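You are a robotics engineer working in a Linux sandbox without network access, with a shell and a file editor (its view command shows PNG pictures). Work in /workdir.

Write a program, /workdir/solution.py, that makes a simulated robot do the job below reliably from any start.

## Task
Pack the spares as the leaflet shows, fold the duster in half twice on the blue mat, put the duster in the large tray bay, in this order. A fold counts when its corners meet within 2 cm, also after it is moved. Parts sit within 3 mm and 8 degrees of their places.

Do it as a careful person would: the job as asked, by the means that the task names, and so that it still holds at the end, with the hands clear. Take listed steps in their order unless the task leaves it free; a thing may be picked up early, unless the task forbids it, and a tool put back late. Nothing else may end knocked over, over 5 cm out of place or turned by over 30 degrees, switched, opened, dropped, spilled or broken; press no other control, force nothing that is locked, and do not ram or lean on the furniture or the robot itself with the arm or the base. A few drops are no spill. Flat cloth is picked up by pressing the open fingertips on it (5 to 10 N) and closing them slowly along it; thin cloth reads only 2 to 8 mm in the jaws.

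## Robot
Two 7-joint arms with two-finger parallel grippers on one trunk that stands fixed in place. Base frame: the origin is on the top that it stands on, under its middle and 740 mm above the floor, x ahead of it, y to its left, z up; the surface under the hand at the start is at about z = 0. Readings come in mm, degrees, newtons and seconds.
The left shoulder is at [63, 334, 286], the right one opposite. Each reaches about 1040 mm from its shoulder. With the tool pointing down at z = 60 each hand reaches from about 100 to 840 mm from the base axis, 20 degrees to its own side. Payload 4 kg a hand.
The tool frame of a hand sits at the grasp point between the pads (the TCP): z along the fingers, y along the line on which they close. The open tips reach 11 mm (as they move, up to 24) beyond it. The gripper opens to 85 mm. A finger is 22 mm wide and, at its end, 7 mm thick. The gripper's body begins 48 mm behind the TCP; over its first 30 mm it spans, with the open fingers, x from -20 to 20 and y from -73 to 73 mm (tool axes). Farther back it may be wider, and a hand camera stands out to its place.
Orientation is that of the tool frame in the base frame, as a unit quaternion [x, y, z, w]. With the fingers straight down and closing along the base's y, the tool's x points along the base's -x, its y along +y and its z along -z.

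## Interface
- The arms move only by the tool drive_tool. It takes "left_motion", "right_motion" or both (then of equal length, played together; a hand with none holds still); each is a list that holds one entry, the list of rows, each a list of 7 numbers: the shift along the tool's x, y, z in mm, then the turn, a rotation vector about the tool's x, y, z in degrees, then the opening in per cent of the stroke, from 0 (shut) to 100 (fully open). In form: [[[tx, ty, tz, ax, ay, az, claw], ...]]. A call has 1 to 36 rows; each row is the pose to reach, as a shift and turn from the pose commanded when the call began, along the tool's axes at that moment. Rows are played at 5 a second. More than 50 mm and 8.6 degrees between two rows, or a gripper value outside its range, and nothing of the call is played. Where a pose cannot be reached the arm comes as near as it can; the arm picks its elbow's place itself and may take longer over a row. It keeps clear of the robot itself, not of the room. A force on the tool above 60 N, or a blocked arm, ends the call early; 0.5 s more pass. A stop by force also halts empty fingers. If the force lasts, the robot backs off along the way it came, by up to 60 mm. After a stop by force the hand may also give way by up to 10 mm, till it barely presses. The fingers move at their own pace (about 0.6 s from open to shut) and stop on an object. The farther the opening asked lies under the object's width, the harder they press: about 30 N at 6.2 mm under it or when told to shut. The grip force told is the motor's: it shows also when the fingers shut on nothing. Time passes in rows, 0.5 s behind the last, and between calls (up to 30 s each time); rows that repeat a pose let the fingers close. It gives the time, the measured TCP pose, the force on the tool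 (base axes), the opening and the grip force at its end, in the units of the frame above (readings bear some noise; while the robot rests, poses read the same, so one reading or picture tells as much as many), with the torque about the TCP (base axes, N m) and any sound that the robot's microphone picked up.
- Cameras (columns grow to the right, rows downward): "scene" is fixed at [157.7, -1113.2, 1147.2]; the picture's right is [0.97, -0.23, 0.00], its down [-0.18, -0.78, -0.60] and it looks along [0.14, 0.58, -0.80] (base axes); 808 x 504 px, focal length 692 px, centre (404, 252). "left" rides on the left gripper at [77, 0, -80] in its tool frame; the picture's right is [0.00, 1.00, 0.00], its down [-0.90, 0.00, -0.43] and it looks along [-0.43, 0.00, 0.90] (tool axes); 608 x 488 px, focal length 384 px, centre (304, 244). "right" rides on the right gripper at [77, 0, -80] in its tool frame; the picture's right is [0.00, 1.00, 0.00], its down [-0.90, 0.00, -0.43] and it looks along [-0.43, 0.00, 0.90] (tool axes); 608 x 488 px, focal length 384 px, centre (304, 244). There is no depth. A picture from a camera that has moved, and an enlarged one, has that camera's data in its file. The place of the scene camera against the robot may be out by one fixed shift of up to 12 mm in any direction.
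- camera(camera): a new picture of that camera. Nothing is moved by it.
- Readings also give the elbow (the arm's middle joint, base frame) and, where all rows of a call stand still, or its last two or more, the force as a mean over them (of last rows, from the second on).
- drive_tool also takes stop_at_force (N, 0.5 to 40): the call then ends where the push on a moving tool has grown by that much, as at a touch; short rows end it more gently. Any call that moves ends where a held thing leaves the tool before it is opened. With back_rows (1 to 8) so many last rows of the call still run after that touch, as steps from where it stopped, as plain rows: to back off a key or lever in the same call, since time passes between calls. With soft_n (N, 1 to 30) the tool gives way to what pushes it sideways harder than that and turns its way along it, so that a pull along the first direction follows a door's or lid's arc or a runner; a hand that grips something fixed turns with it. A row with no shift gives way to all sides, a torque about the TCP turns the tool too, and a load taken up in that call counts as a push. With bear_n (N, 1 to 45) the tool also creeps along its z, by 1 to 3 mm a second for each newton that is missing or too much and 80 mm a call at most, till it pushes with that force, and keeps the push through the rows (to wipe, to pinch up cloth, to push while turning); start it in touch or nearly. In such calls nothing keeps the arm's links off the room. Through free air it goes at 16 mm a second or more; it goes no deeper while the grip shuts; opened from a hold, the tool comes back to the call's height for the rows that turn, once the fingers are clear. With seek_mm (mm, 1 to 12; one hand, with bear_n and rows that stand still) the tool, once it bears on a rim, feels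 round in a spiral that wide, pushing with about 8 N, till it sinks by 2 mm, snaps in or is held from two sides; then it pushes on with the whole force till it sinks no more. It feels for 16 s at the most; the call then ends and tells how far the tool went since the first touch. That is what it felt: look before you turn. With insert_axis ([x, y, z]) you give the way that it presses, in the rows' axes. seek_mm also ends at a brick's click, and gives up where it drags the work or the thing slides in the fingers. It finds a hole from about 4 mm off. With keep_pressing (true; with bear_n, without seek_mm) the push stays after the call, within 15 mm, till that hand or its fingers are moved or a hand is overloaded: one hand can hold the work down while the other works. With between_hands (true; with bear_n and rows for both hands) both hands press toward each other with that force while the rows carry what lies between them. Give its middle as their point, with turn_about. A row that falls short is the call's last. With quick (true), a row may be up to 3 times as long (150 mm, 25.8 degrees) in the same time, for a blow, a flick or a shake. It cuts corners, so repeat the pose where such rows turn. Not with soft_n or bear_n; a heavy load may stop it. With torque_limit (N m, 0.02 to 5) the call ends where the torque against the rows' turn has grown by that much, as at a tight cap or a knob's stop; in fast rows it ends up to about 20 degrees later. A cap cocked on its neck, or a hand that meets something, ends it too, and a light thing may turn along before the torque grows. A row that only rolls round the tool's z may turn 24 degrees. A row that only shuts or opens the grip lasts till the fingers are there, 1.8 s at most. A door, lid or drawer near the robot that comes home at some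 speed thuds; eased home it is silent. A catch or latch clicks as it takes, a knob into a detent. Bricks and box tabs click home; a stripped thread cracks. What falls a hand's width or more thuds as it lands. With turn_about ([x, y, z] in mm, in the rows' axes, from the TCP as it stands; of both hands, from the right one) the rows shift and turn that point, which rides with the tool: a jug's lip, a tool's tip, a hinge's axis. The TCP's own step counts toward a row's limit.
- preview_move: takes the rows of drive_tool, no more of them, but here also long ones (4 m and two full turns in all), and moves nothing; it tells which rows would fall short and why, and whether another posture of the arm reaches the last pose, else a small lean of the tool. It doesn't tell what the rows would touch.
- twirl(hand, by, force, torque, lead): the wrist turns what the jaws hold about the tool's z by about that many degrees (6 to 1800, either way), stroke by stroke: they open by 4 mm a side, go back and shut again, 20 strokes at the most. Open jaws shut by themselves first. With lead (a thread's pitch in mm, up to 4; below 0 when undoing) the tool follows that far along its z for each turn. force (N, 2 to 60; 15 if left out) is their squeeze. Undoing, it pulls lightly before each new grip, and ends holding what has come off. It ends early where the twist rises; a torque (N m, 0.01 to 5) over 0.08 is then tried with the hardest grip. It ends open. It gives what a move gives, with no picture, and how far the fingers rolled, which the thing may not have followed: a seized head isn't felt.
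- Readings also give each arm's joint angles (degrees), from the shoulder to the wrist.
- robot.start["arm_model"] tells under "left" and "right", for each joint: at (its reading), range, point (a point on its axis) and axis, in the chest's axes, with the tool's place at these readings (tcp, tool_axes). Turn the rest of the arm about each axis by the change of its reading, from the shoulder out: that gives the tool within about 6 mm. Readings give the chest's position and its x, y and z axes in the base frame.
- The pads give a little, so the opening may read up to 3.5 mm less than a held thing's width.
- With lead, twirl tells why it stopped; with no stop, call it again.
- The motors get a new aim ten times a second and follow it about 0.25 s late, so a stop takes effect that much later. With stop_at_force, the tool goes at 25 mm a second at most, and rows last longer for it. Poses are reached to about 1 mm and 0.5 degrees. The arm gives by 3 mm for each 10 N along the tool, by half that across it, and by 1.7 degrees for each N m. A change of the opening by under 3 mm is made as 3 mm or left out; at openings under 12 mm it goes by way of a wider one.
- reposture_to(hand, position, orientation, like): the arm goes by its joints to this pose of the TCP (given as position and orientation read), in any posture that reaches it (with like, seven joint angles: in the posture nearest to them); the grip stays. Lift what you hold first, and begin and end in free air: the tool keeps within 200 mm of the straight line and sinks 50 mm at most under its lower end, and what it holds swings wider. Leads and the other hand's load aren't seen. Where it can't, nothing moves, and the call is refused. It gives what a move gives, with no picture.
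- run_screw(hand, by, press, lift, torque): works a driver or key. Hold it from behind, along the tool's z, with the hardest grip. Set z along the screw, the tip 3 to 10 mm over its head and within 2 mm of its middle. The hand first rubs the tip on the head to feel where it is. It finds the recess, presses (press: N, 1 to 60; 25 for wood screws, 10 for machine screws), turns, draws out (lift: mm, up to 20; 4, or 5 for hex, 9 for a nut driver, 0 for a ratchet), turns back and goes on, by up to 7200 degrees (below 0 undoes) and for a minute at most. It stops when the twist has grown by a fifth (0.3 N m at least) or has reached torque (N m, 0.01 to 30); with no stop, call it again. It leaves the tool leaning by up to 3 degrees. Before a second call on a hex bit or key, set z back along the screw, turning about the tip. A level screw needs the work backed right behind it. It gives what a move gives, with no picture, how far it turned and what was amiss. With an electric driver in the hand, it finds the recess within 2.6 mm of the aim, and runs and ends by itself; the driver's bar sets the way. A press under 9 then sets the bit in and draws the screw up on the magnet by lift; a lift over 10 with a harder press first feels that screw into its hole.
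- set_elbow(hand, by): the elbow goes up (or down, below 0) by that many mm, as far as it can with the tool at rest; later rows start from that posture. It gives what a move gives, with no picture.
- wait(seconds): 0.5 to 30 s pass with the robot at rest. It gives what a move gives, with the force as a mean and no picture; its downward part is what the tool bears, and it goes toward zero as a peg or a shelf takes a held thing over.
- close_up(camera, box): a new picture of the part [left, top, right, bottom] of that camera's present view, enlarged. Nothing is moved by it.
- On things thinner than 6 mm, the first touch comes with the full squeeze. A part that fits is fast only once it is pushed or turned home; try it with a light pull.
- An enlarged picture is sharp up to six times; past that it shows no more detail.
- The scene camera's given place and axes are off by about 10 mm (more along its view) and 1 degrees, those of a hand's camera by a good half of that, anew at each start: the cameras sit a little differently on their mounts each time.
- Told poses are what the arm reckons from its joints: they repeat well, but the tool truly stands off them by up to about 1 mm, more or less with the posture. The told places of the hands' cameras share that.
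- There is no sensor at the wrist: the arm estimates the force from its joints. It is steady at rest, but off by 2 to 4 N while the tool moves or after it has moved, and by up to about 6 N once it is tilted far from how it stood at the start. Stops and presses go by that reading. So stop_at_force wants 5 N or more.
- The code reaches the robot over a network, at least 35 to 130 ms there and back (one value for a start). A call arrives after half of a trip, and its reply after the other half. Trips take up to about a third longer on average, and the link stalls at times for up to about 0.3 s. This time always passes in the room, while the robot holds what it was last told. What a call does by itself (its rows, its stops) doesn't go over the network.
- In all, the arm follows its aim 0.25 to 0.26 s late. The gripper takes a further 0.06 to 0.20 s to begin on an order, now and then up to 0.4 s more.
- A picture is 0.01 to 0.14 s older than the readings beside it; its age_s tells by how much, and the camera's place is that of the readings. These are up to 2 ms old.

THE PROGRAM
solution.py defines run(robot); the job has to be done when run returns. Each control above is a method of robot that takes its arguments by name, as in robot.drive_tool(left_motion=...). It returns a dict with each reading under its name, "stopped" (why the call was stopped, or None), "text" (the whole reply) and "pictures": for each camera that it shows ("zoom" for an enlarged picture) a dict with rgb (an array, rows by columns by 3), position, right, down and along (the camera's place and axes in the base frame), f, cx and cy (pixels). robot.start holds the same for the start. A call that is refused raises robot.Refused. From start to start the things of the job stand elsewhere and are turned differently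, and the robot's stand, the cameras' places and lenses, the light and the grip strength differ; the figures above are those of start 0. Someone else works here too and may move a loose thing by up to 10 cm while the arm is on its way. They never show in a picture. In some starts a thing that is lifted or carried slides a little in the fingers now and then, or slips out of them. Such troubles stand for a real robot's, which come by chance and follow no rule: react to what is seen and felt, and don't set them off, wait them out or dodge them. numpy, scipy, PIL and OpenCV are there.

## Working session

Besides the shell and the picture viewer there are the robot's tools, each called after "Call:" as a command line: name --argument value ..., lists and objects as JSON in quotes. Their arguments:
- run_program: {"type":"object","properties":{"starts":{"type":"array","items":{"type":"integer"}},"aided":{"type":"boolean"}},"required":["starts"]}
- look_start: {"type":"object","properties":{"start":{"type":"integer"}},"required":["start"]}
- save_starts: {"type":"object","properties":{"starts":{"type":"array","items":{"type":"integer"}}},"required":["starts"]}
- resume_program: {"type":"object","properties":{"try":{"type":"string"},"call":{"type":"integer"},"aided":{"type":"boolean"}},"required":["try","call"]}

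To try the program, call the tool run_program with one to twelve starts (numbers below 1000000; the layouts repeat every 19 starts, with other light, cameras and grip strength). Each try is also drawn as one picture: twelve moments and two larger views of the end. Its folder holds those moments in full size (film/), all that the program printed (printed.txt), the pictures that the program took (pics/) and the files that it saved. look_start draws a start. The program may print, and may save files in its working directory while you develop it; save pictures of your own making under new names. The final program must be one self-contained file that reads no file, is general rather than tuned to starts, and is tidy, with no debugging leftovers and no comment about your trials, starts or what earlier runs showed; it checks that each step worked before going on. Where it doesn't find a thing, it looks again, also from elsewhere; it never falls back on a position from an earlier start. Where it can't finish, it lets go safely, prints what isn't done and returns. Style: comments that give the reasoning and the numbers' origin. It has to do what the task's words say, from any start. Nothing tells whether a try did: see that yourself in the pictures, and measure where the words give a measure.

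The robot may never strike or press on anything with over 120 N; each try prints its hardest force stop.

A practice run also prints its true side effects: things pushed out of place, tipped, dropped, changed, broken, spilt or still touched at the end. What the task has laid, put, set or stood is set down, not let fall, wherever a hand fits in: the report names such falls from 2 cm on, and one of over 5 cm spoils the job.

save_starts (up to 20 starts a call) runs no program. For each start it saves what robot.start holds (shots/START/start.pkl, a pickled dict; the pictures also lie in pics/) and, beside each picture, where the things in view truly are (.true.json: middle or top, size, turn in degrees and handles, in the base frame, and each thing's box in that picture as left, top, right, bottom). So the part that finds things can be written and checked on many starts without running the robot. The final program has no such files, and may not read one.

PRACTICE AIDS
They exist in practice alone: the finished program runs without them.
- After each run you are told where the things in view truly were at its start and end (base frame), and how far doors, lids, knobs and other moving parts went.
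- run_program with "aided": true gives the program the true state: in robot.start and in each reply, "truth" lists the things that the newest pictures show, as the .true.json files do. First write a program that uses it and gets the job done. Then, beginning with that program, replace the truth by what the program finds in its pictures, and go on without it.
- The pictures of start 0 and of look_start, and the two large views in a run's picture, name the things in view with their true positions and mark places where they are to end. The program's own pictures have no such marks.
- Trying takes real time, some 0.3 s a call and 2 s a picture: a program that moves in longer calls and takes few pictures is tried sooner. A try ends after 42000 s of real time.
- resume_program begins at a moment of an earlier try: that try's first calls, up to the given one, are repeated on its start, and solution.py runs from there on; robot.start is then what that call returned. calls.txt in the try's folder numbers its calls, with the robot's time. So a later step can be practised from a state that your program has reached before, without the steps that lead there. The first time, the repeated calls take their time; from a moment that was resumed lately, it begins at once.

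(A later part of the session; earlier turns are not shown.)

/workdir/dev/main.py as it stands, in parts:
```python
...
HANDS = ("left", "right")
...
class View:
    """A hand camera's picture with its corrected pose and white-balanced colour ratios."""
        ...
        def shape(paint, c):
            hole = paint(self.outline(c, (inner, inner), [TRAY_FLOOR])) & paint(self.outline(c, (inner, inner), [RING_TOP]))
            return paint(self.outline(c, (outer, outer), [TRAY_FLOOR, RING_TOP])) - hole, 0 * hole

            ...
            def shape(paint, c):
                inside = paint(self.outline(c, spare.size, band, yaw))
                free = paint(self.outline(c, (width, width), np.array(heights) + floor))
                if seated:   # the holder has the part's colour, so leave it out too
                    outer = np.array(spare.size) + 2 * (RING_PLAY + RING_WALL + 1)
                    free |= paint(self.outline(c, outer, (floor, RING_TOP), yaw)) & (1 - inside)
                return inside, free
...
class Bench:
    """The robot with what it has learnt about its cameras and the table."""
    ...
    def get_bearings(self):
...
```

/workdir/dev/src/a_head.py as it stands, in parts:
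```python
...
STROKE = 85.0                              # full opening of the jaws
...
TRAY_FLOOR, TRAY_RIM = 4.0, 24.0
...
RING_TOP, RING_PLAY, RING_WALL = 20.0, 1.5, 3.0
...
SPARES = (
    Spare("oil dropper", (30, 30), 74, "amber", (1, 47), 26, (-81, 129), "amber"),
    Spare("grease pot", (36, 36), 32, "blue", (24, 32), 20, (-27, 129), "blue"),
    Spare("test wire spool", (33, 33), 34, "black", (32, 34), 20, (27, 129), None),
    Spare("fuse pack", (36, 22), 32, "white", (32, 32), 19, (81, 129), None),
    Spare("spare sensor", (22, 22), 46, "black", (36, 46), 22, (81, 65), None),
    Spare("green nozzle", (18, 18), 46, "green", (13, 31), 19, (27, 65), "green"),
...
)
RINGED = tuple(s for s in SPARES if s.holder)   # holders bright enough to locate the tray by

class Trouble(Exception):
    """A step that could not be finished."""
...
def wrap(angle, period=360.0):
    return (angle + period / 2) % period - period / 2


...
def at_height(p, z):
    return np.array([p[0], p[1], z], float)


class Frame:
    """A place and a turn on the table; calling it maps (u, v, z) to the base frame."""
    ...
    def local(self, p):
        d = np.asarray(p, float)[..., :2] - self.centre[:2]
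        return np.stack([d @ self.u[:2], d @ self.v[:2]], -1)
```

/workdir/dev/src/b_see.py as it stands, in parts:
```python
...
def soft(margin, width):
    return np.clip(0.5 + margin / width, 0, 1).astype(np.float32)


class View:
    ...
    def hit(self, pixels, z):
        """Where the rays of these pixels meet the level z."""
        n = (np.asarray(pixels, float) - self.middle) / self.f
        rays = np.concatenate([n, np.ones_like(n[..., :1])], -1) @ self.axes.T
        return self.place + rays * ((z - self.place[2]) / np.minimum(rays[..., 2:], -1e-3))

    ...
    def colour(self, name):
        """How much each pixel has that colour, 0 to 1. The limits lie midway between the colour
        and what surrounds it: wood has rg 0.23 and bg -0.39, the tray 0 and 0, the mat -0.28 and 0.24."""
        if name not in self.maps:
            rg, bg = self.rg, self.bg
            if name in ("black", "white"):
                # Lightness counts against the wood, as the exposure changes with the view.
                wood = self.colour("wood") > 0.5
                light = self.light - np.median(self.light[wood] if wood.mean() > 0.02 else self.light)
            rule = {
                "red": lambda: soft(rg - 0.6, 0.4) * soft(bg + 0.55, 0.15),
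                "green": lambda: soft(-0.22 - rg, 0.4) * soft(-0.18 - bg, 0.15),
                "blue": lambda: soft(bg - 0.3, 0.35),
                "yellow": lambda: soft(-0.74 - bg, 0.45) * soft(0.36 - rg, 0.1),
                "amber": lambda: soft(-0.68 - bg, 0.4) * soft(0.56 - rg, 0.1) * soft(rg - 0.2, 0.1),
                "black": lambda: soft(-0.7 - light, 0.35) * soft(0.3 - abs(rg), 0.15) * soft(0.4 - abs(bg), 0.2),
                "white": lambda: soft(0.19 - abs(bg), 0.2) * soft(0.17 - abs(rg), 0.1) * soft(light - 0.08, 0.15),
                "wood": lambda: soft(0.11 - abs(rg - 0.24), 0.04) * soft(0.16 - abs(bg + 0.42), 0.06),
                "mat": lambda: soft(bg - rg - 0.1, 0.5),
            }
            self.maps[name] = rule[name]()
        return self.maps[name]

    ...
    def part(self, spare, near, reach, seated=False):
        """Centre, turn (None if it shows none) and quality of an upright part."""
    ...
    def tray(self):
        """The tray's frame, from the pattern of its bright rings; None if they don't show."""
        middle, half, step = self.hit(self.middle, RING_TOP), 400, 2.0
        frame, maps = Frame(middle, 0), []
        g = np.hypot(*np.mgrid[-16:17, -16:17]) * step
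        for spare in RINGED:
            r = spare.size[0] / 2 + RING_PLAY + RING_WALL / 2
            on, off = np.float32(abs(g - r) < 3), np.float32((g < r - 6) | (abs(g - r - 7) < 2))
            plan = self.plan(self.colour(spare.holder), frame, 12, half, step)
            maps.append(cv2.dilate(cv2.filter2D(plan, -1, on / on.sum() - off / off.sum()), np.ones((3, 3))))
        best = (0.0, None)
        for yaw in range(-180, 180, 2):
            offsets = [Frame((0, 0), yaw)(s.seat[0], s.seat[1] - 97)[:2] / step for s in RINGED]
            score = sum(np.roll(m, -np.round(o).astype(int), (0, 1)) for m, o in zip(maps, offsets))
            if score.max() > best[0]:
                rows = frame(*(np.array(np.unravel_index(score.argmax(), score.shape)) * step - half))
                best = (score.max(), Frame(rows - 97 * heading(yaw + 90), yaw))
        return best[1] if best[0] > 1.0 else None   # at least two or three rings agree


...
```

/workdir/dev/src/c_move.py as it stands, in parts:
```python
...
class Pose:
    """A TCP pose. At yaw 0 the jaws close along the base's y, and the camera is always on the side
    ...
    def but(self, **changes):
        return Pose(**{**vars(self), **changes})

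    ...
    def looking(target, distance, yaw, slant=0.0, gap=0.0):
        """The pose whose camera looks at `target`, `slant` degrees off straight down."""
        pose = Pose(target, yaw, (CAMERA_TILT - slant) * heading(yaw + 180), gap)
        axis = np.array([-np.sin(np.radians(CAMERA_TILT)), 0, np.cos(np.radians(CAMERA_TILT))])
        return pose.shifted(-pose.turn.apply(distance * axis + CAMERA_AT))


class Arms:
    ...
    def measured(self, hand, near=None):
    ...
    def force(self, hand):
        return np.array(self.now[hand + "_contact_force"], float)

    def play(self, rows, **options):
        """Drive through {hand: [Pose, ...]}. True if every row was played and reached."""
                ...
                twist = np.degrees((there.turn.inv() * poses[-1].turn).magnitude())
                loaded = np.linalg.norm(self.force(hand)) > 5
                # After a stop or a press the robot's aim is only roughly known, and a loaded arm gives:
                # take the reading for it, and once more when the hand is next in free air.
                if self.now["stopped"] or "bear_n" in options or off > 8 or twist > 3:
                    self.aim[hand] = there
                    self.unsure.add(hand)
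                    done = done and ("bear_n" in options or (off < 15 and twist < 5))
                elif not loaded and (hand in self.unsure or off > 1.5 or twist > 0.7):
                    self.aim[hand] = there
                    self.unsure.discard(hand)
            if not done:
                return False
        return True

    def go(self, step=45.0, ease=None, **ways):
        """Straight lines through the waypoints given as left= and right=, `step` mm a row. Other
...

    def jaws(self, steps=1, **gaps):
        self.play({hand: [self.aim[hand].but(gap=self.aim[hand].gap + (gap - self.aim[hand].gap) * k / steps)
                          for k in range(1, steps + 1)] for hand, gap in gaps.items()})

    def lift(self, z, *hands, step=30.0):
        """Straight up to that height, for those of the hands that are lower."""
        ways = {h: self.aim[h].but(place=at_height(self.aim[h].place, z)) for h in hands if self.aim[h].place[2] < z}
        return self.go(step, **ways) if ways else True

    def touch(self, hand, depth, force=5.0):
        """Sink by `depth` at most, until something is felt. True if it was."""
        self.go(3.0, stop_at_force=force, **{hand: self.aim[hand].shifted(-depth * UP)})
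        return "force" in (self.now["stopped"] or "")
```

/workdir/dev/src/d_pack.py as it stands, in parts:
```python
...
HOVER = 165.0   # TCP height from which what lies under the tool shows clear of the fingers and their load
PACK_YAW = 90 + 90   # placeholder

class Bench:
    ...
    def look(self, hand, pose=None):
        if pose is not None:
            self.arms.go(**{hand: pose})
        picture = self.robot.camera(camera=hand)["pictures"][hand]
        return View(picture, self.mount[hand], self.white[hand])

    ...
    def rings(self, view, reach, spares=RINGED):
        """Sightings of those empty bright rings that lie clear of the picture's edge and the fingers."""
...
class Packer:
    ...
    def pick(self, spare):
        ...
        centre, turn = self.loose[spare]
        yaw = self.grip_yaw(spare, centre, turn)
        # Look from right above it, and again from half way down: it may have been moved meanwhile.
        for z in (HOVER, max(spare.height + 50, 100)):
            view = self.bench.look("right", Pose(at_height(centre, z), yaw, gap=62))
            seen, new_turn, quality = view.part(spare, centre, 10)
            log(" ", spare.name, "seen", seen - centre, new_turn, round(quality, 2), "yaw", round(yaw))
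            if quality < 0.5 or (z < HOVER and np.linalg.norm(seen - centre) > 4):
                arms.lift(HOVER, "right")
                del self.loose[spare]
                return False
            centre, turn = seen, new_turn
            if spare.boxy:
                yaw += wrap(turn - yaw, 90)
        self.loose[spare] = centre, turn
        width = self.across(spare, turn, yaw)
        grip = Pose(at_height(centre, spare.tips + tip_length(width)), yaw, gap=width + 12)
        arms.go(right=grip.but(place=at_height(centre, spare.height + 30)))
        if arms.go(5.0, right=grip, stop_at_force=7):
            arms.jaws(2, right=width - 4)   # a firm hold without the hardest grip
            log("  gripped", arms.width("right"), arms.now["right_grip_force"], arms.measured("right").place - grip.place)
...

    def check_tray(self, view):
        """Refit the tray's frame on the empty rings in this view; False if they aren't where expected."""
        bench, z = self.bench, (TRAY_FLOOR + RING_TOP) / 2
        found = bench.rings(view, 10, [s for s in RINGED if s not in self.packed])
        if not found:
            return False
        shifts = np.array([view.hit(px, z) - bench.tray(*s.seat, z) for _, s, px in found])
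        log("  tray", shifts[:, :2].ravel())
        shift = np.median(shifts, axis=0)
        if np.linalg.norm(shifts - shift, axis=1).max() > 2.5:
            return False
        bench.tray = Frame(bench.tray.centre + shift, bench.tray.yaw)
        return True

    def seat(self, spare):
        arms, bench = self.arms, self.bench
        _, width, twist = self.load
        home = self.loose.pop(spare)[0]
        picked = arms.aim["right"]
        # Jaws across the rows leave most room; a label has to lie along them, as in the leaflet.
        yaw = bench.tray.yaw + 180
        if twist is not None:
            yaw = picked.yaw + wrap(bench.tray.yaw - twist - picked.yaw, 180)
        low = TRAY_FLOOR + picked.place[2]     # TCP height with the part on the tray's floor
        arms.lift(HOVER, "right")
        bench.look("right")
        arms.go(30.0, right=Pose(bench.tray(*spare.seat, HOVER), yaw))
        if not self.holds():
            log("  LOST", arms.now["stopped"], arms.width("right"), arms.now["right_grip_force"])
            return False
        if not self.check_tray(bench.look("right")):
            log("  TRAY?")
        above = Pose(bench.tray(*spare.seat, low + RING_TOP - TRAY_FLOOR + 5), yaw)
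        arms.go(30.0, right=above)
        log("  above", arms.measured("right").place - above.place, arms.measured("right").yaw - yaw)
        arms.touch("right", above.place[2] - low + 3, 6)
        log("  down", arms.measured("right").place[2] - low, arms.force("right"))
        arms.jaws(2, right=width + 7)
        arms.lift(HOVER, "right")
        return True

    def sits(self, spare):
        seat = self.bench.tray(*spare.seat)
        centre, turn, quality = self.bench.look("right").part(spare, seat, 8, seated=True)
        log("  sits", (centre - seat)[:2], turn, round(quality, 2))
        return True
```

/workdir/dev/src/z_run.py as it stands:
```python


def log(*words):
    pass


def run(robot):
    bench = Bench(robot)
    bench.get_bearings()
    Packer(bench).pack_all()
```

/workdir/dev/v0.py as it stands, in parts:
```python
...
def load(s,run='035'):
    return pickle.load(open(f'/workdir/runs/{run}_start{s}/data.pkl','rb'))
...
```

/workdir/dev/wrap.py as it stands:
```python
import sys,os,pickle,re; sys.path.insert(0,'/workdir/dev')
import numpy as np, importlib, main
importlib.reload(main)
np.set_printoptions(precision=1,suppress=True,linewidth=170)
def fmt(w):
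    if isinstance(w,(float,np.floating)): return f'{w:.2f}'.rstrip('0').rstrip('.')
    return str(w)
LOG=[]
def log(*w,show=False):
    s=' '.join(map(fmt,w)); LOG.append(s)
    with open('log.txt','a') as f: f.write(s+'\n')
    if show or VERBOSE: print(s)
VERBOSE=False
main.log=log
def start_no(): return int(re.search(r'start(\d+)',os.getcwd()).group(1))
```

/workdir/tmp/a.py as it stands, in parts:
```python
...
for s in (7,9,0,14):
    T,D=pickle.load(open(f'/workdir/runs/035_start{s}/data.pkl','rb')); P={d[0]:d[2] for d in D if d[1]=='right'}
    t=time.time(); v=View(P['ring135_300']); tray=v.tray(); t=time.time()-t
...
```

View /workdir/tmp/m.png

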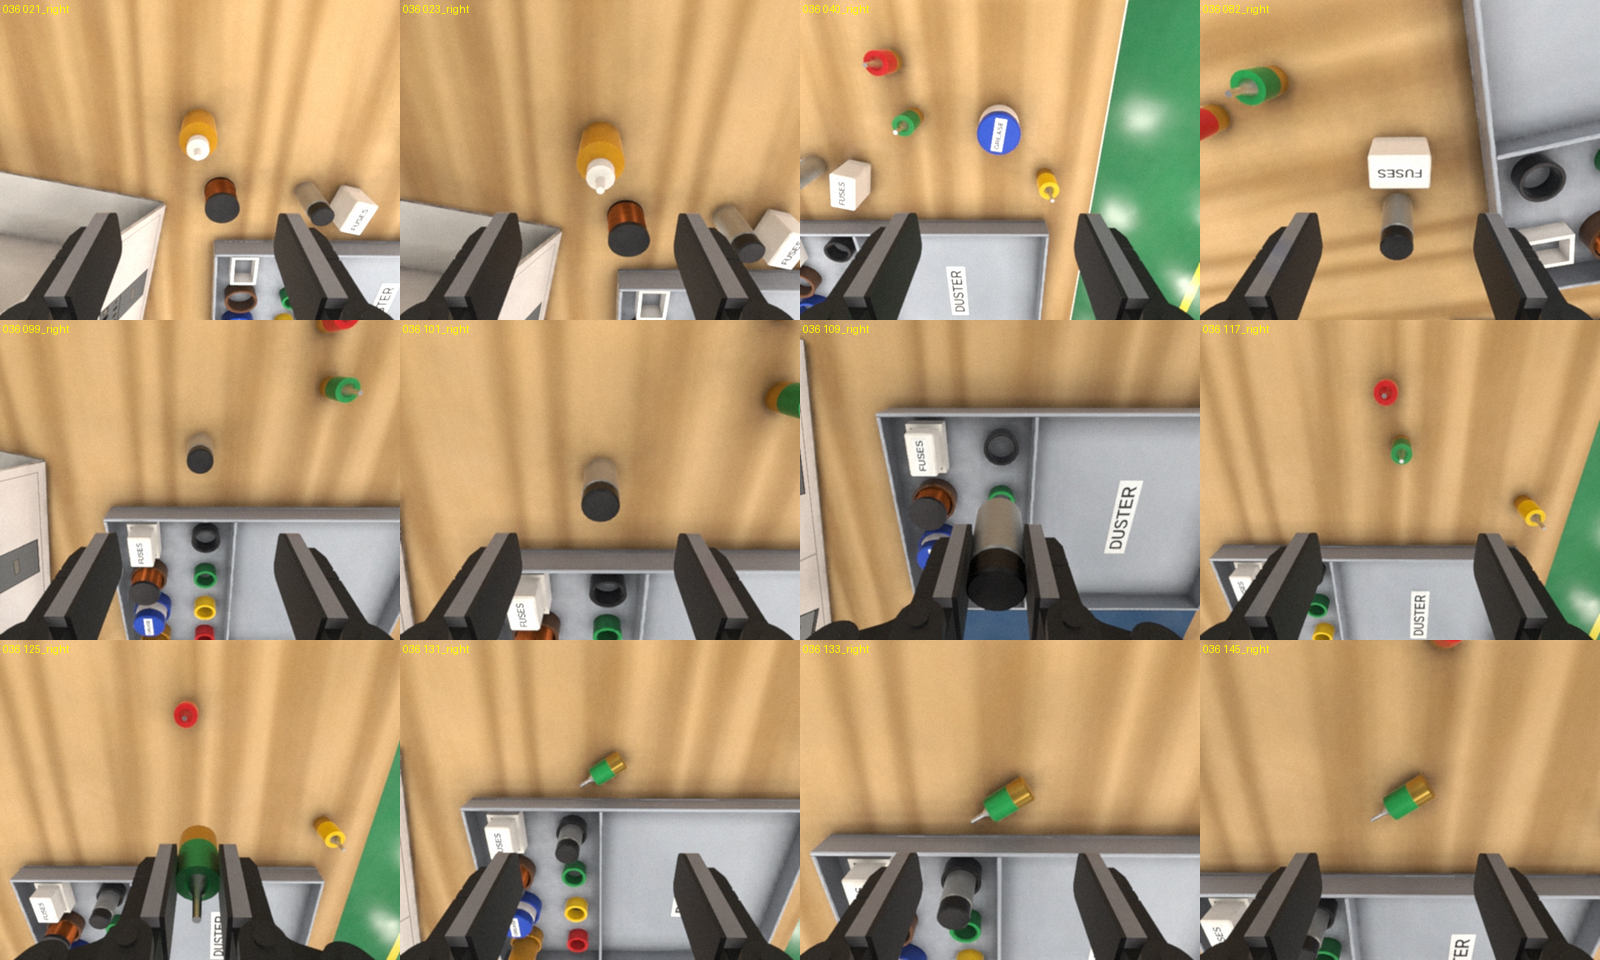

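```bash
cd /workdir; python - <<'E'
import re
p='dev/src/c_move.py'; s=open(p).read()
s=s.replace("elif not loaded and (hand in self.unsure or off > 1.5 or twist > 0.7):","elif not loaded and (hand in self.unsure or off > 2.5 or twist > 1):")
s=s.replace('''    def jaws(self, steps=1''','''    def settle(self, hand, pose):
        """Go there and take out what the joints' friction leaves over, about a millimetre."""
        self.go(30.0, **{hand: pose})
        for _ in range(2):
            there = self.measured(hand)
            if np.linalg.norm((there.place - pose.place)[:2]) < 0.4:
                break
            self.aim[hand] = there
            self.go(**{hand: pose})

    def jaws(self, steps=1''')
open(p,'w').write(s)
p='dev/src/b_see.py'; s=open(p).read()
s=s.replace('if name in ("black", "white"):','if name in ("black", "dark", "white"):')
s=s.replace('''                "white": lambda''','''                "dark": lambda: soft(-0.6 - light, 0.35),
                "white": lambda''')
s=s.replace("np.float32((g < r - 6) | (abs(g - r - 7) < 2))","np.float32(abs(g - r - 9) < 2)")
open(p,'w').write(s)
p='dev/src/a_head.py'; s=open(p).read()
s=s.replace('(27, 129), None)','(27, 129), "dark")').replace('(81, 65), None)','(81, 65), "dark")')
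s=s.replace('RINGED = tuple(s for s in SPARES if s.holder) ','RINGED = tuple(s for s in SPARES if s.holder == s.colour) ')
open(p,'w').write(s)
p='dev/src/d_pack.py'; s=open(p).read()
i=s.index("    def check_tray"); j=s.index("    def sits")
s=s[:i]+'''    def check_tray(self, view):
        """Refit the tray's place on the empty rings in this view, or at least confirm it by a packed
        part. False if neither is where it should be."""
        bench, z = self.bench, (TRAY_FLOOR + RING_TOP) / 2
        found = bench.rings(view, 8, [s for s in SPARES if s.holder and s not in self.packed])
        shifts = np.array([view.hit(px, z) - bench.tray(*s.seat, z) for _, s, px in found]).reshape(-1, 3)
        log("  tray", shifts[:, :2].ravel())
        shifts = shifts[np.linalg.norm(shifts, axis=1) < 3]
        if len(shifts):
            bench.tray = Frame(bench.tray.centre + np.median(shifts, axis=0), bench.tray.yaw)
        return len(shifts) > 0 or any(self.in_seat(view, s, 4) for s in self.packed)

    def in_seat(self, view, spare, play):
        tray = self.bench.tray
        centre, turn, quality = view.part(spare, tray(*spare.seat), 8, seated=True)
        log("  in seat", spare.name, (centre - tray(*spare.seat))[:2], turn, round(quality, 2))
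        return quality > 0.5 and np.linalg.norm(tray.local(centre) - spare.seat) < play and (
            turn is None or abs(wrap(turn - tray.yaw, 180)) < 5)

    def seat(self, spare):
        arms, bench = self.arms, self.bench
        _, width, twist = self.load
        del self.loose[spare]
        picked = arms.aim["right"]
        # Jaws across the rows leave most room; a label has to lie along them, as in the leaflet.
        yaw = bench.tray.yaw + 180
        if twist is not None:
            yaw = picked.yaw + wrap(bench.tray.yaw - twist - picked.yaw, 180)
        low = TRAY_FLOOR + picked.place[2]     # TCP height with the part on the tray's floor
        high = picked.place[2] + CARRY
        bench.look("right")
        ok = arms.lift(high, "right", step=20.0)
        # Come in from the bay's side and stop short, where the load doesn't hide the holder.
        ok = ok and arms.go(25.0, right=Pose(bench.tray(spare.seat[0] - 15, spare.seat[1] - 55, high), yaw))
        if not self.holds():
            log("  LOST", spare.name, arms.now["stopped"], arms.width("right"), arms.now["right_grip_force"], show=True)
            arms.wait = bench.robot.wait(seconds=2)
            bench.look("right", Pose.looking(bench.tray(80, 0), 400, bench.tray.yaw + 180, 8, gap=STROKE))
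            raise Trouble("lost")
        if not self.check_tray(bench.look("right")):
            log("  TRAY?", spare.name, show=True)
        above = Pose(bench.tray(*spare.seat, low + RING_TOP - TRAY_FLOOR + 8), yaw)
        arms.go(25.0, right=above.but(place=at_height(above.place, high)))
        arms.settle("right", above)
        log("  above", arms.measured("right").place - above.place, arms.measured("right").yaw - yaw)
        arms.touch("right", above.place[2] - low + 3, 6)
        short = arms.measured("right").place[2] - low
        log("  down", spare.name, short, arms.force("right"), show=abs(short) > 2)
        if short > 11:     # it stands on the rim, 16 mm up: feel for the hole
            arms.play({"right": [arms.aim["right"]] * 2}, bear_n=8, seek_mm=6)
            log("  seek", arms.measured("right").place[2] - low, arms.now["stopped"], show=True)
        arms.jaws(2, right=width + 7)
        arms.lift(HOVER, "right")
        return True

    def sits(self, spare):
        if not self.in_seat(self.bench.look("right"), spare, 3):
            log("  NOT SEATED", spare.name, show=True)
        return True
'''
s=s.replace("PACK_YAW = 90 + 90   # placeholder","CARRY = 64.0    # height of a carried part's foot: the tallest thing on its way stands 50 high")
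s=s.replace('''                arms.lift(HOVER, "right")
                del self.loose[spare]
                return False
            centre, turn = seen''','''                log("  MOVED", spare.name, z, quality, seen - centre, show=True)
                arms.lift(HOVER, "right")
                del self.loose[spare]
                return False
            centre, turn = seen''')
s=s.replace('''        arms.lift(HOVER, "right")
        del self.loose[spare]
        return False

    def holds''','''        log("  MISSED", spare.name, arms.now["stopped"], show=True)
        arms.lift(HOVER, "right")
        del self.loose[spare]
        return False

    def holds''')
open(p,'w').write(s)
E
sed -i 's/def log(\*words):/def log(*words, show=False):/' dev/src/z_run.py; bash dev/build.sh
cat > solution.py <<'E'
import sys; sys.path.insert(0,'/workdir/dev')
import wrap; from wrap import main
def run(robot):
    try: main.run(robot)
    except main.Trouble as e: print('TROUBLE',e)
E
```

```text
(no output)
```

Call:
run_program --starts '[0,1,2,3,4,5,6,14]'

```text
start 0: the program ran to its end; ended at 47 s after 28 calls; force stops 0; side effects: none; picture: runs/037_start0/film.png
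truly, at the start (base frame, mm): spares tray middle [389.0, -438.0, 12.0], turned -45.0 degrees; red wire nozzle middle [608.0, -462.0, 23.0], turned -26.0 degrees; yellow wire nozzle middle [434.0, -600.0, 23.0], turned -18.0 degrees; green wire nozzle middle [576.0, -572.0, 23.0], turned -57.0 degrees; spare sensor middle [660.0, -409.0, 23.0], turned -68.0 degrees; oil dropper middle [600.0, -630.0, 37.0], turned -82.0 degrees; grease pot middle [521.0, -691.0, 16.0], turned -14.0 degrees; test wire spool middle [541.0, -516.0, 17.0], turned -57.0 degrees; fuse pack middle [497.0, -552.0, 16.0], turned -34.0 degrees; duster middle [184.0, -192.0, 23.0], its own corners [[86.0, -217.0, 16.0], [173.0, -241.0, 5.0], [193.0, -240.0, 18.0], [220.0, -118.0, 4.0]], 24% lying open; blue mat top [159.0, -202.0, 3.0], turned -45.0 degrees; large tray bay top [344.0, -483.0, 4.0], turned -45.0 degrees; leaflet middle [567.0, -94.0, 133.0], turned -63.0 degrees
truly, at the end (base frame, mm): spares tray middle [389.0, -438.0, 12.0], turned -45.0 degrees; red wire nozzle middle [608.0, -462.0, 23.0], turned -26.0 degrees; yellow wire nozzle middle [434.0, -600.0, 23.0], turned -18.0 degrees; green wire nozzle middle [576.0, -572.0, 23.0], turned -57.0 degrees; spare sensor middle [660.0, -409.0, 23.0], turned -68.0 degrees; oil dropper middle [425.0, -342.0, 22.0], turned 45.0 degrees; grease pot middle [521.0, -691.0, 16.0], turned -14.0 degrees; test wire spool middle [541.0, -516.0, 17.0], turned -57.0 degrees; fuse pack middle [497.0, -552.0, 16.0], turned -34.0 degrees; duster middle [184.0, -192.0, 23.0], its own corners [[86.0, -217.0, 16.0], [173.0, -241.0, 5.0], [193.0, -240.0, 18.0], [220.0, -118.0, 4.0]], 24% lying open; blue mat top [159.0, -202.0, 3.0], turned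 -45.0 degrees; large tray bay top [344.0, -483.0, 4.0], turned -45.0 degrees
  LOST oil dropper stopped in row 14 (right hand): the held thing left the tool; the commanded pose is now the measured one 26 0
TROUBLE lost

start 1: the program ran to its end; ended at 259 s after 165 calls; force stops 0; side effects: none; picture: runs/037_start1/film.png
truly, at the start (base frame, mm): spares tray middle [354.0, -403.0, 12.0], turned -45.0 degrees; red wire nozzle middle [577.0, -396.0, 23.0], turned -83.0 degrees; yellow wire nozzle middle [415.0, -602.0, 23.0], turned -61.0 degrees; green wire nozzle middle [588.0, -547.0, 23.0], turned -43.0 degrees; spare sensor middle [564.0, -450.0, 23.0], turned -37.0 degrees; oil dropper middle [628.0, -462.0, 37.0], turned -27.0 degrees; grease pot middle [480.0, -595.0, 16.0], turned -67.0 degrees; test wire spool middle [499.0, -496.0, 17.0], turned -12.0 degrees; fuse pack middle [359.0, -629.0, 16.0], turned -25.0 degrees; duster middle [148.0, -157.0, 23.0], its own corners [[51.0, -182.0, 16.0], [137.0, -205.0, 5.0], [158.0, -205.0, 18.0], [185.0, -83.0, 4.0]], 24% lying open; blue mat top [124.0, -166.0, 3.0], turned -45.0 degrees; large tray bay top [309.0, -448.0, 4.0], turned -45.0 degrees; leaflet middle [586.0, -112.0, 133.0], turned -34.0 degrees
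truly, at the end (base frame, mm): spares tray middle [349.0, -400.0, 12.0], turned -47.0 degrees; red wire nozzle middle [342.0, -297.0, 27.0], turned -81.0 degrees; yellow wire nozzle middle [378.0, -335.0, 27.0], turned -58.0 degrees; green wire nozzle middle [415.0, -375.0, 27.0], turned -37.0 degrees; spare sensor middle [452.0, -415.0, 27.0], turned -35.0 degrees; oil dropper middle [389.0, -252.0, 41.0], turned -28.0 degrees; grease pot middle [426.0, -291.0, 20.0], turned -47.0 degrees; test wire spool middle [463.0, -331.0, 21.0], turned -14.0 degrees; fuse pack middle [500.0, -371.0, 20.0], turned -47.0 degrees; duster middle [148.0, -157.0, 23.0], its own corners [[51.0, -182.0, 16.0], [137.0, -205.0, 5.0], [158.0, -205.0, 18.0], [185.0, -83.0, 4.0]], 24% lying open; blue mat top [124.0, -166.0, 3.0], turned -45.0 degrees; large tray bay top [303.0, -443.0, 4.0], turned -47.0 degrees; leaflet middle [586.0, -112.0, 133.0], turned -34.0 degrees
  down spare sensor 12.2 [ 0.2  0.  -2.3]
  seek -1.3 None
  NOT SEATED spare sensor
  TRAY? green nozzle
  down green nozzle 13.9 [ 0.9 -0.7 -0.4]
  seek -1.8 stopped in row 2 (right hand): it sank and bears again, or is held from two sides; the commanded pose is now the measured one
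  NOT SEATED green nozzle
  TRAY? yellow nozzle
  down yellow nozzle 13.9 [-1.  -0.5 -1.5]
  seek -1.2 stopped in row 2 (right hand): it sank and bears again, or is held from two sides; the commanded pose is now the measured one
  NOT SEATED yellow nozzle
  TRAY? red nozzle
  down red nozzle 13.2 [-1.4  0.6 -0.8]
  seek -1.5 stopped in row 2 (right hand): it sank and bears again, or is held from two sides; the commanded pose is now the measured one
  NOT SEATED red nozzle

start 2: the program ran to its end; ended at 200 s after 157 calls; force stops 0; side effects: none; picture: runs/037_start2/film.png
truly, at the start (base frame, mm): spares tray middle [389.0, -438.0, 12.0], turned -45.0 degrees; red wire nozzle middle [576.0, -645.0, 23.0], turned -29.0 degrees; yellow wire nozzle middle [417.0, -675.0, 23.0], turned -8.0 degrees; green wire nozzle middle [534.0, -682.0, 23.0], turned -29.0 degrees; spare sensor middle [573.0, -487.0, 23.0], turned -34.0 degrees; oil dropper middle [662.0, -529.0, 37.0], turned -29.0 degrees; grease pot middle [477.0, -666.0, 16.0], turned -54.0 degrees; test wire spool middle [530.0, -533.0, 17.0], turned -51.0 degrees; fuse pack middle [505.0, -614.0, 16.0], turned -10.0 degrees; duster middle [184.0, -192.0, 23.0], its own corners [[86.0, -217.0, 16.0], [173.0, -241.0, 5.0], [193.0, -240.0, 18.0], [220.0, -118.0, 4.0]], 24% lying open; large tray bay top [344.0, -483.0, 4.0], turned -45.0 degrees; leaflet middle [563.0, -163.0, 133.0], turned -52.0 degrees
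truly, at the end (base frame, mm): spares tray middle [386.0, -440.0, 12.0], turned -45.0 degrees; red wire nozzle middle [374.0, -337.0, 27.0], turned -30.0 degrees; yellow wire nozzle middle [413.0, -374.0, 27.0], turned -8.0 degrees; green wire nozzle middle [451.0, -413.0, 27.0], turned -30.0 degrees; spare sensor middle [489.0, -451.0, 27.0], turned -33.0 degrees; oil dropper middle [420.0, -291.0, 41.0], turned -30.0 degrees; grease pot middle [458.0, -329.0, 20.0], turned -46.0 degrees; test wire spool middle [496.0, -367.0, 21.0], turned -52.0 degrees; fuse pack middle [535.0, -406.0, 20.0], turned -45.0 degrees; duster middle [184.0, -192.0, 23.0], its own corners [[86.0, -217.0, 16.0], [173.0, -241.0, 5.0], [193.0, -240.0, 18.0], [220.0, -118.0, 4.0]], 24% lying open; blue mat top [159.0, -202.0, 3.0], turned -45.0 degrees; large tray bay top [341.0, -485.0, 4.0], turned -45.0 degrees; leaflet middle [563.0, -163.0, 133.0], turned -52.0 degrees

start 3: the program ran to its end; ended at 202 s after 157 calls; force stops 0; side effects: none; picture: runs/037_start3/film.png
truly, at the start (base frame, mm): spares tray middle [389.0, -438.0, 12.0], turned -45.0 degrees; red wire nozzle middle [581.0, -627.0, 23.0], turned -62.0 degrees; yellow wire nozzle middle [387.0, -651.0, 23.0], turned -61.0 degrees; green wire nozzle middle [572.0, -583.0, 23.0], turned -32.0 degrees; spare sensor middle [640.0, -463.0, 23.0], turned -20.0 degrees; oil dropper middle [648.0, -558.0, 37.0], turned -32.0 degrees; grease pot middle [454.0, -704.0, 16.0], turned -15.0 degrees; test wire spool middle [543.0, -535.0, 17.0], turned -78.0 degrees; fuse pack middle [472.0, -638.0, 16.0], turned -56.0 degrees; duster middle [184.0, -192.0, 23.0], its own corners [[86.0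, -217.0, 16.0], [173.0, -241.0, 5.0], [193.0, -240.0, 18.0], [220.0, -118.0, 4.0]], 24% lying open; blue mat top [159.0, -201.0, 3.0], turned -45.0 degrees; large tray bay top [344.0, -483.0, 4.0], turned -45.0 degrees; leaflet middle [614.0, -139.0, 133.0], turned -54.0 degrees
truly, at the end (base frame, mm): spares tray middle [389.0, -438.0, 12.0], turned -45.0 degrees; red wire nozzle middle [378.0, -334.0, 27.0], turned -61.0 degrees; yellow wire nozzle middle [416.0, -372.0, 27.0], turned -61.0 degrees; green wire nozzle middle [455.0, -411.0, 27.0], turned -32.0 degrees; spare sensor middle [493.0, -449.0, 27.0], turned -20.0 degrees; oil dropper middle [423.0, -289.0, 41.0], turned -33.0 degrees; grease pot middle [462.0, -326.0, 20.0], turned -45.0 degrees; test wire spool middle [500.0, -366.0, 21.0], turned -78.0 degrees; fuse pack middle [538.0, -404.0, 20.0], turned -46.0 degrees; duster middle [184.0, -192.0, 23.0], its own corners [[86.0, -217.0, 16.0], [173.0, -241.0, 5.0], [193.0, -240.0, 18.0], [220.0, -118.0, 4.0]], 24% lying open; blue mat top [159.0, -201.0, 3.0], turned -45.0 degrees; large tray bay top [344.0, -483.0, 4.0], turned -45.0 degrees; leaflet middle [614.0, -139.0, 133.0], turned -54.0 degrees
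  down fuse pack 13.3 [ 2.3 -0.5  1.8]
  seek -1 stopped in row 2 (right hand): it sank and bears again, or is held from two sides; the commanded pose is now the measured one
  NOT SEATED fuse pack
  down spare sensor 12.5 [-0.2 -0.7 -0.8]
  seek -0.3 stopped in row 2 (right hand): it sank and bears again, or is held from two sides; the commanded pose is now the measured one

start 4: the program ran to its end; ended at 236 s after 164 calls; force stops 0; side effects: none; picture: runs/037_start4/film.png
truly, at the start (base frame, mm): spares tray middle [354.0, -403.0, 12.0], turned -45.0 degrees; red wire nozzle middle [575.0, -557.0, 23.0], turned -39.0 degrees; yellow wire nozzle middle [421.0, -592.0, 23.0], turned -28.0 degrees; green wire nozzle middle [384.0, -618.0, 23.0], turned -31.0 degrees; spare sensor middle [600.0, -439.0, 23.0], turned -41.0 degrees; oil dropper middle [596.0, -509.0, 37.0], turned -61.0 degrees; grease pot middle [436.0, -653.0, 16.0], turned -18.0 degrees; test wire spool middle [504.0, -490.0, 17.0], turned -46.0 degrees; fuse pack middle [447.0, -523.0, 16.0], turned -40.0 degrees; duster middle [148.0, -157.0, 23.0], its own corners [[51.0, -182.0, 16.0], [137.0, -205.0, 5.0], [158.0, -205.0, 18.0], [185.0, -83.0, 4.0]], 24% lying open; blue mat top [124.0, -166.0, 3.0], turned -45.0 degrees; large tray bay top [309.0, -448.0, 4.0], turned -45.0 degrees; leaflet middle [580.0, -166.0, 133.0], turned -54.0 degrees
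truly, at the end (base frame, mm): spares tray middle [353.0, -400.0, 12.0], turned -45.0 degrees; red wire nozzle middle [343.0, -296.0, 27.0], turned -38.0 degrees; yellow wire nozzle middle [381.0, -334.0, 27.0], turned -31.0 degrees; green wire nozzle middle [418.0, -373.0, 27.0], turned 32.0 degrees; spare sensor middle [458.0, -411.0, 27.0], turned -38.0 degrees; oil dropper middle [389.0, -251.0, 41.0], turned -42.0 degrees; grease pot middle [427.0, -290.0, 20.0], turned -45.0 degrees; test wire spool middle [464.0, -328.0, 21.0], turned 13.0 degrees; fuse pack middle [502.0, -366.0, 20.0], turned -45.0 degrees; duster middle [148.0, -157.0, 23.0], its own corners [[51.0, -182.0, 16.0], [137.0, -205.0, 5.0], [158.0, -205.0, 18.0], [185.0, -83.0, 4.0]], 24% lying open; blue mat top [124.0, -166.0, 3.0], turned -45.0 degrees; large tray bay top [309.0, -444.0, 4.0], turned -45.0 degrees; leaflet middle [580.0, -166.0, 133.0], turned -54.0 degrees
  NOT SEATED test wire spool
  down fuse pack 17.8 [0.  1.1 1.7]
  seek 5 stopped in row 2 (right hand): it sank and bears again, or is held from two sides; the commanded pose is now the measured one
  NOT SEATED fuse pack
  TRAY? spare sensor
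  down spare sensor 15 [-1.4  0.8  1. ]
  seek 0.5 stopped in row 2 (right hand): it sank and bears again, or is held from two sides; the commanded pose is now the measured one
  NOT SEATED spare sensor
  TRAY? green nozzle
  down green nozzle 14.1 [-0.1  0.8  0.7]
  seek -0.7 stopped in row 2 (right hand): it sank and bears again, or is held from two sides; the commanded pose is now the measured one
  NOT SEATED green nozzle
  down yellow nozzle 14.8 [-0.3  1.4  3.5]
  seek -0.4 stopped in row 2 (right hand): it sank and bears again, or is held from two sides; the commanded pose is now the measured one
  NOT SEATED yellow nozzle

start 5: the program ran to its end; ended at 233 s after 165 calls; force stops 0; side effects: none; picture: runs/037_start5/film.png
truly, at the start (base frame, mm): spares tray middle [389.0, -438.0, 12.0], turned -45.0 degrees; red wire nozzle middle [598.0, -586.0, 23.0], turned -48.0 degrees; yellow wire nozzle middle [369.0, -655.0, 23.0], turned -57.0 degrees; green wire nozzle middle [518.0, -644.0, 23.0], turned -29.0 degrees; spare sensor middle [606.0, -453.0, 23.0], turned -54.0 degrees; oil dropper middle [685.0, -488.0, 37.0], turned -16.0 degrees; grease pot middle [466.0, -682.0, 16.0], turned -34.0 degrees; test wire spool middle [532.0, -559.0, 17.0], turned -41.0 degrees; fuse pack middle [566.0, -499.0, 16.0], turned -11.0 degrees; duster middle [184.0, -192.0, 23.0], its own corners [[86.0, -217.0, 16.0], [173.0, -241.0, 5.0], [193.0, -240.0, 18.0], [220.0, -118.0, 4.0]], 24% lying open; blue mat top [159.0, -201.0, 3.0], turned -45.0 degrees; large tray bay top [344.0, -483.0, 4.0], turned -45.0 degrees; leaflet middle [588.0, -138.0, 133.0], turned -33.0 degrees
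truly, at the end (base frame, mm): spares tray middle [392.0, -435.0, 12.0], turned -45.0 degrees; red wire nozzle middle [382.0, -332.0, 27.0], turned -49.0 degrees; yellow wire nozzle middle [420.0, -370.0, 27.0], turned -57.0 degrees; green wire nozzle middle [458.0, -408.0, 27.0], turned -29.0 degrees; spare sensor middle [496.0, -446.0, 27.0], turned -57.0 degrees; oil dropper middle [427.0, -286.0, 41.0], turned -16.0 degrees; grease pot middle [466.0, -325.0, 20.0], turned -45.0 degrees; test wire spool middle [504.0, -362.0, 21.0], turned -21.0 degrees; fuse pack middle [540.0, -401.0, 20.0], turned -45.0 degrees; duster middle [184.0, -192.0, 23.0], its own corners [[86.0, -217.0, 16.0], [173.0, -241.0, 5.0], [193.0, -240.0, 18.0], [220.0, -118.0, 4.0]], 24% lying open; blue mat top [159.0, -201.0, 3.0], turned -45.0 degrees; large tray bay top [347.0, -479.0, 4.0], turned -45.0 degrees; leaflet middle [588.0, -138.0, 133.0], turned -33.0 degrees
  down fuse pack 13.2 [ 0.3 -0.7  1.5]
  seek -0.9 None
  NOT SEATED fuse pack
  down spare sensor 13.1 [-0.8 -0.8  1.8]
  seek -1.5 stopped in row 2 (right hand): it sank and bears again, or is held from two sides; the commanded pose is now the measured one
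  NOT SEATED spare sensor

start 6: the program ran to its end; ended at 113 s after 83 calls; force stops 0; side effects: none; picture: runs/037_start6/film.png
truly, at the start (base frame, mm): spares tray middle [389.0, -438.0, 12.0], turned -45.0 degrees; red wire nozzle middle [615.0, -474.0, 23.0], turned -31.0 degrees; yellow wire nozzle middle [413.0, -666.0, 23.0], turned -77.0 degrees; green wire nozzle middle [561.0, -465.0, 23.0], turned -75.0 degrees; spare sensor middle [615.0, -416.0, 23.0], turned -34.0 degrees; oil dropper middle [577.0, -654.0, 37.0], turned -20.0 degrees; grease pot middle [475.0, -701.0, 16.0], turned -46.0 degrees; test wire spool middle [552.0, -525.0, 17.0], turned -35.0 degrees; fuse pack middle [452.0, -638.0, 16.0], turned -69.0 degrees; duster middle [184.0, -192.0, 23.0], its own corners [[86.0, -217.0, 16.0], [173.0, -241.0, 5.0], [193.0, -240.0, 18.0], [220.0, -118.0, 4.0]], 24% lying open; blue mat top [159.0, -201.0, 3.0], turned -45.0 degrees; large tray bay top [344.0, -483.0, 4.0], turned -45.0 degrees; leaflet middle [606.0, -135.0, 133.0], turned -55.0 degrees
truly, at the end (base frame, mm): spares tray middle [389.0, -437.0, 12.0], turned -45.0 degrees; red wire nozzle middle [615.0, -474.0, 23.0], turned -31.0 degrees; yellow wire nozzle middle [413.0, -666.0, 23.0], turned -77.0 degrees; green wire nozzle middle [561.0, -465.0, 23.0], turned -75.0 degrees; spare sensor middle [615.0, -416.0, 23.0], turned -34.0 degrees; oil dropper middle [424.0, -288.0, 41.0], turned -19.0 degrees; grease pot middle [461.0, -326.0, 20.0], turned -45.0 degrees; test wire spool middle [500.0, -364.0, 21.0], turned -34.0 degrees; fuse pack middle [457.0, -613.0, 16.0], turned -66.0 degrees; duster middle [184.0, -192.0, 23.0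], its own corners [[86.0, -217.0, 16.0], [173.0, -241.0, 5.0], [193.0, -240.0, 18.0], [220.0, -118.0, 4.0]], 24% lying open; blue mat top [159.0, -201.0, 3.0], turned -45.0 degrees; large tray bay top [345.0, -482.0, 4.0], turned -45.0 degrees; leaflet middle [606.0, -135.0, 133.0], turned -55.0 degrees
  LOST fuse pack stopped in row 4 (right hand): the held thing left the tool; the commanded pose is now the measured one 32.3 0.1
TROUBLE lost

start 14: the program ran to its end; ended at 48 s after 28 calls; force stops 0; side effects: none; picture: runs/037_start14/film.png
truly, at the start (base frame, mm): spares tray middle [354.0, -403.0, 12.0], turned -45.0 degrees; red wire nozzle middle [533.0, -618.0, 23.0], turned -32.0 degrees; yellow wire nozzle middle [360.0, -636.0, 23.0], turned -33.0 degrees; green wire nozzle middle [491.0, -592.0, 23.0], turned -45.0 degrees; spare sensor middle [532.0, -480.0, 23.0], turned -50.0 degrees; oil dropper middle [661.0, -452.0, 37.0], turned -53.0 degrees; grease pot middle [431.0, -642.0, 16.0], turned -54.0 degrees; test wire spool middle [595.0, -417.0, 17.0], turned -19.0 degrees; fuse pack middle [493.0, -501.0, 16.0], turned -59.0 degrees; duster middle [148.0, -157.0, 23.0], its own corners [[51.0, -182.0, 16.0], [137.0, -205.0, 5.0], [158.0, -205.0, 18.0], [185.0, -83.0, 4.0]], 24% lying open; blue mat top [124.0, -166.0, 3.0], turned -45.0 degrees; large tray bay top [309.0, -448.0, 4.0], turned -45.0 degrees; leaflet middle [593.0, -137.0, 133.0], turned -58.0 degrees
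truly, at the end (base frame, mm): spares tray middle [354.0, -403.0, 12.0], turned -45.0 degrees; red wire nozzle middle [533.0, -618.0, 23.0], turned -32.0 degrees; yellow wire nozzle middle [360.0, -636.0, 23.0], turned -33.0 degrees; green wire nozzle middle [491.0, -592.0, 23.0], turned -45.0 degrees; spare sensor middle [532.0, -480.0, 23.0], turned -50.0 degrees; oil dropper middle [409.0, -349.0, 19.0], turned 150.0 degrees; grease pot middle [431.0, -642.0, 16.0], turned -54.0 degrees; test wire spool middle [595.0, -417.0, 17.0], turned -19.0 degrees; fuse pack middle [493.0, -501.0, 16.0], turned -59.0 degrees; duster middle [148.0, -157.0, 23.0], its own corners [[51.0, -182.0, 16.0], [137.0, -205.0, 5.0], [158.0, -205.0, 18.0], [185.0, -83.0, 4.0]], 24% lying open; blue mat top [124.0, -166.0, 3.0], turned -45.0 degrees; large tray bay top [309.0, -448.0, 4.0], turned -45.0 degrees; leaflet middle [593.0, -137.0, 133.0], turned -58.0 degrees
  LOST oil dropper stopped in row 14 (right hand): the held thing left the tool; the commanded pose is now the measured one 25.6 0.1
TROUBLE lost
```

```bash
cd /workdir; for s in 2 4 5; do echo "== $s"; grep -v "seen\|survey" runs/037_start$s/log.txt | head -27 | cut -c1-110; done
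```

```text
== 2
calibrated right [-2.8 -0.6  6.6  0.4  0.1 -0.4] 23 0.13 [ 389.6 -438.8    0. ] -44.49
  gripped 29.5 17.7 [-0.2 -0.2  0.6]
  tray [-0.4  0.3 -0.4  0.3 -0.5  0.5 -0.1  0.3]
  above [-0.2  0.2 -0.3] -0.07
  down oil dropper 0.7 [-1.7 -0.8  0.6]
  in seat oil dropper [ 0.4 -1.4] None 0.77
  gripped 36 18.1 [ 0.1 -0.2 -0.3]
  tray [-0.2 -0.4 -2.6 -2.5 -0.1  0.6 -0.   0.2]
  above [-0.1 -0.3 -0.6] -0.12
  down grease pot -0.3 [-1.4  0.7  0.4]
  in seat grease pot [-1.1 -0.3] -45.33 0.9
  gripped 32.8 17.4 [0.4 0.3 0.3]
  tray [-0.9 -3.6 -1.2 -0.6 -1.2 -0.5]
  above [-0.3 -0.   0.7] -0.32
  down test wire spool 0.4 [-1.1  1.1 -0.7]
  in seat test wire spool [-1.7  0.1] None 0.6
  gripped 22 17.5 [ 0.7 -0.2  0. ]
  tray [ 0.1 -0.5]
  above [ 0.3 -0.3 -0.2] 0.34
  down fuse pack -0.2 [-2.   0.5  0.3]
  in seat fuse pack [-0.1 -0.5] -43.54 0.78
  gripped 21.6 17.8 [-0.6  0.3  0.4]
  tray [-1.8 -1.6]
  above [-0.1 -0.  -0.3] -0.28
  down spare sensor 0.2 [-2.3  0.6  0. ]
  in seat spare sensor [-0.2 -1.2] None 0.72
  gripped 18 17.6 [-0.6 -0.1  0.7]
== 4
calibrated right [ 0.6  4.4 -4.1 -0.3 -0.1 -0.1] 23 0.13 [ 353.5 -403.4    0. ] -45.33
  gripped 30 18.2 [-0.4  0.2 -0.1]
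  tray [-0.1 -0.2 -0.1 -0.3 -0.1 -0.2  0.  -0.4]
  above [-0.1 -0.1  0.2] 0.16
  down oil dropper -0.1 [ 0.6 -0.4  1.4]
  in seat oil dropper [ 0.2 -0.7] None 0.75
  gripped 36.1 18.2 [-0.8 -0.3  1.2]
  tray [-0.1 -0.8 -2.8 -2.8  0.2  0.   0.1 -0.3]
  above [-0.2 -0.2  0.5] 0.05
  down grease pot 1.2 [-0.9  1.2  0.6]
  in seat grease pot [-0.2 -0. ] -45.09 0.9
  gripped 32.3 19.1 [-0.8 -0.6 -0.3]
  tray [-0.1 -3.5  0.1 -0.2  0.2  0.2]
  above [-0.1  0.1 -0.7] 0.05
  down test wire spool -0.1 [0.6 1.4 1.5]
  in seat test wire spool [-2.1  1. ] None 0.46
  NOT SEATED test wire spool
  gripped 22 19 [-0.7 -0.4 -0.3]
  tray [ 0.  -0.1]
  above [-0.2  0.5  0.2] 0.31
  down fuse pack 17.8 [0.  1.1 1.7]
  seek 5 stopped in row 2 (right hand): it sank and bears again, or is held from two sides; the commanded pose
  in seat fuse pack [-5.5  1.6] -44.99 0.76
  NOT SEATED fuse pack
  gripped 22 18.2 [-0.2  0.7  0.5]
  tray [-4.  -1.3]
  in seat oil dropper [-4.5  3.6] None 0.01
== 5
calibrated right [-3.3  3.7  2.2 -0.1 -0.1  1.4] 23 0.21 [ 389.9 -437.1    0. ] -45.73
  gripped 29.6 16.7 [ 0.2 -0.4 -0.2]
  tray [-0.2 -0.5 -0.2 -0.8 -0.1 -0.5  0.1 -0.8]
  above [-0.2  0.2  0.3] -0.17
  down oil dropper 0 [0.8 0.3 0.4]
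  in seat oil dropper [1.5 0.5] None 0.75
  gripped 35.2 17.1 [-1.5 -0.6  1.2]
  tray [ 1.1 -0.   0.9  0.6  1.1  0.5]
  above [-0.4 -0.1 -0.1] -0.06
  down grease pot 1.1 [ 0.4 -0.7  2. ]
  in seat grease pot [0.  0.9] -45.62 0.9
  gripped 32.8 16.8 [-0.7  0.2 -0.9]
  tray [ 0.3 -2.9  0.4  0.4  0.3  0.8]
  above [-0.3  0.1 -0.9] -0.32
  down test wire spool -0.9 [-0.4  0.2  0.9]
  in seat test wire spool [0.6 0.9] None 0.8
  gripped 22 16.4 [ 0.4  0.4 -0.2]
  tray [0.4 0.1]
  above [ 0.5  0.1 -0.7] -0.17
  down fuse pack 13.2 [ 0.3 -0.7  1.5]
  seek -0.9 None
  in seat fuse pack [-5.2 -3.1] -46.77 0.82
  NOT SEATED fuse pack
  gripped 21.6 17 [-0.1  1.3 -0.6]
  tray [-4.  -4.9]
  in seat oil dropper [ 9.  -1.9] None 0
  in seat grease pot [ 1.1 -2.4] -49.29 0.7
```

```bash
cd /workdir
cat > dev/replay.py <<'E'
import sys,glob,json,os,re,pickle; sys.path.insert(0,'/workdir/dev')
import numpy as np, cv2, main
from main import *
from PIL import Image
np.set_printoptions(precision=1,suppress=True,linewidth=170)
def pic(f):
    d=json.load(open(f[:-4]+'.json')); d=d.get('camera',d) if isinstance(d.get('camera'),dict) else d
    d['rgb']=np.array(Image.open(f).convert('RGB')); return d
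class Run:
    def __init__(s,name):
        s.dir='/workdir/runs/'+name; s.files=sorted(glob.glob(s.dir+'/pics/*_right.png')+glob.glob(s.dir+'/pics/*_left.png'))
        s.files=[f for f in s.files if '/000_' not in f]
        b=s.b=Bench.__new__(Bench); b.mount={h:np.zeros(6) for h in HANDS}; b.white={h:np.ones(3) for h in HANDS}
        if os.path.exists(s.dir+'/bench.pkl'):
            d=pickle.load(open(s.dir+'/bench.pkl','rb')); b.mount,b.white=d['mount'],d['white']; b.tray=Frame(*d['tray']); b.mat=d.get('mat') and Frame(*d['mat'])
        else:
            it=iter(s.files); b.look=lambda hand,pose=None: View(pic(next(it)),b.mount[hand],b.white[hand]); b.park=lambda h:None
            b.get_bearings()
        s.nums=[int(os.path.basename(f).split('_')[0]) for f in s.files]
    def view(s,n):
        f=s.files[s.nums.index(n)]; h='left' if 'left' in f[-9:] else 'right'
        return View(pic(f),s.b.mount[h],s.b.white[h])
def sheet(ims,cols,out='/workdir/tmp/m.png',size=None):
    ims=[np.clip(i,0,255).astype(np.uint8) for i in ims]; ims=[np.dstack([i]*3) if i.ndim==2 else i for i in ims]
    size=size or ims[0].shape[1::-1]; ims=[cv2.resize(i,size,interpolation=cv2.INTER_AREA) for i in ims]
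    while len(ims)%cols: ims.append(0*ims[0])
    Image.fromarray(np.vstack([np.hstack(ims[i:i+cols]) for i in range(0,len(ims),cols)])).save(out)
E
head -c 400 runs/037_start0/pics/004_right.json; echo
cat > tmp/b.py <<'E'
import sys; sys.path.insert(0,'/workdir/dev')
from replay import *
r=Run('037_start2'); print(r.nums)
a=Run('037_start0'); b=Run('037_start14')
ims=[a.view(a.nums[-1]).rgb[60:420,80:530],b.view(b.nums[-1]).rgb[60:420,80:530]]+[r.view(r.nums[k]).rgb[:360,:450] for k in (16,20,21,25)]
sheet(ims,3)
E
python tmp/b.py
```

```text
{"position": [454.3, -483.7, 410.4], "right": [-0.7069, -0.7073, 0.0023], "down": [-0.6382, 0.6392, 0.4291], "along": [-0.305, 0.3018, -0.9033], "f": 383.5, "cx": 304.0, "cy": 244.0, "age_s": 0.02}
[4, 6, 8, 11, 13, 16, 18, 21, 23, 28, 32, 39, 42, 44, 49, 52, 60, 62, 64, 69, 73, 82, 85, 87, 91, 95, 102, 105, 107, 111, 115, 122, 124, 126, 131, 134, 141, 144, 146, 150, 154, 163, 165, 167, 171, 175, 184]
```

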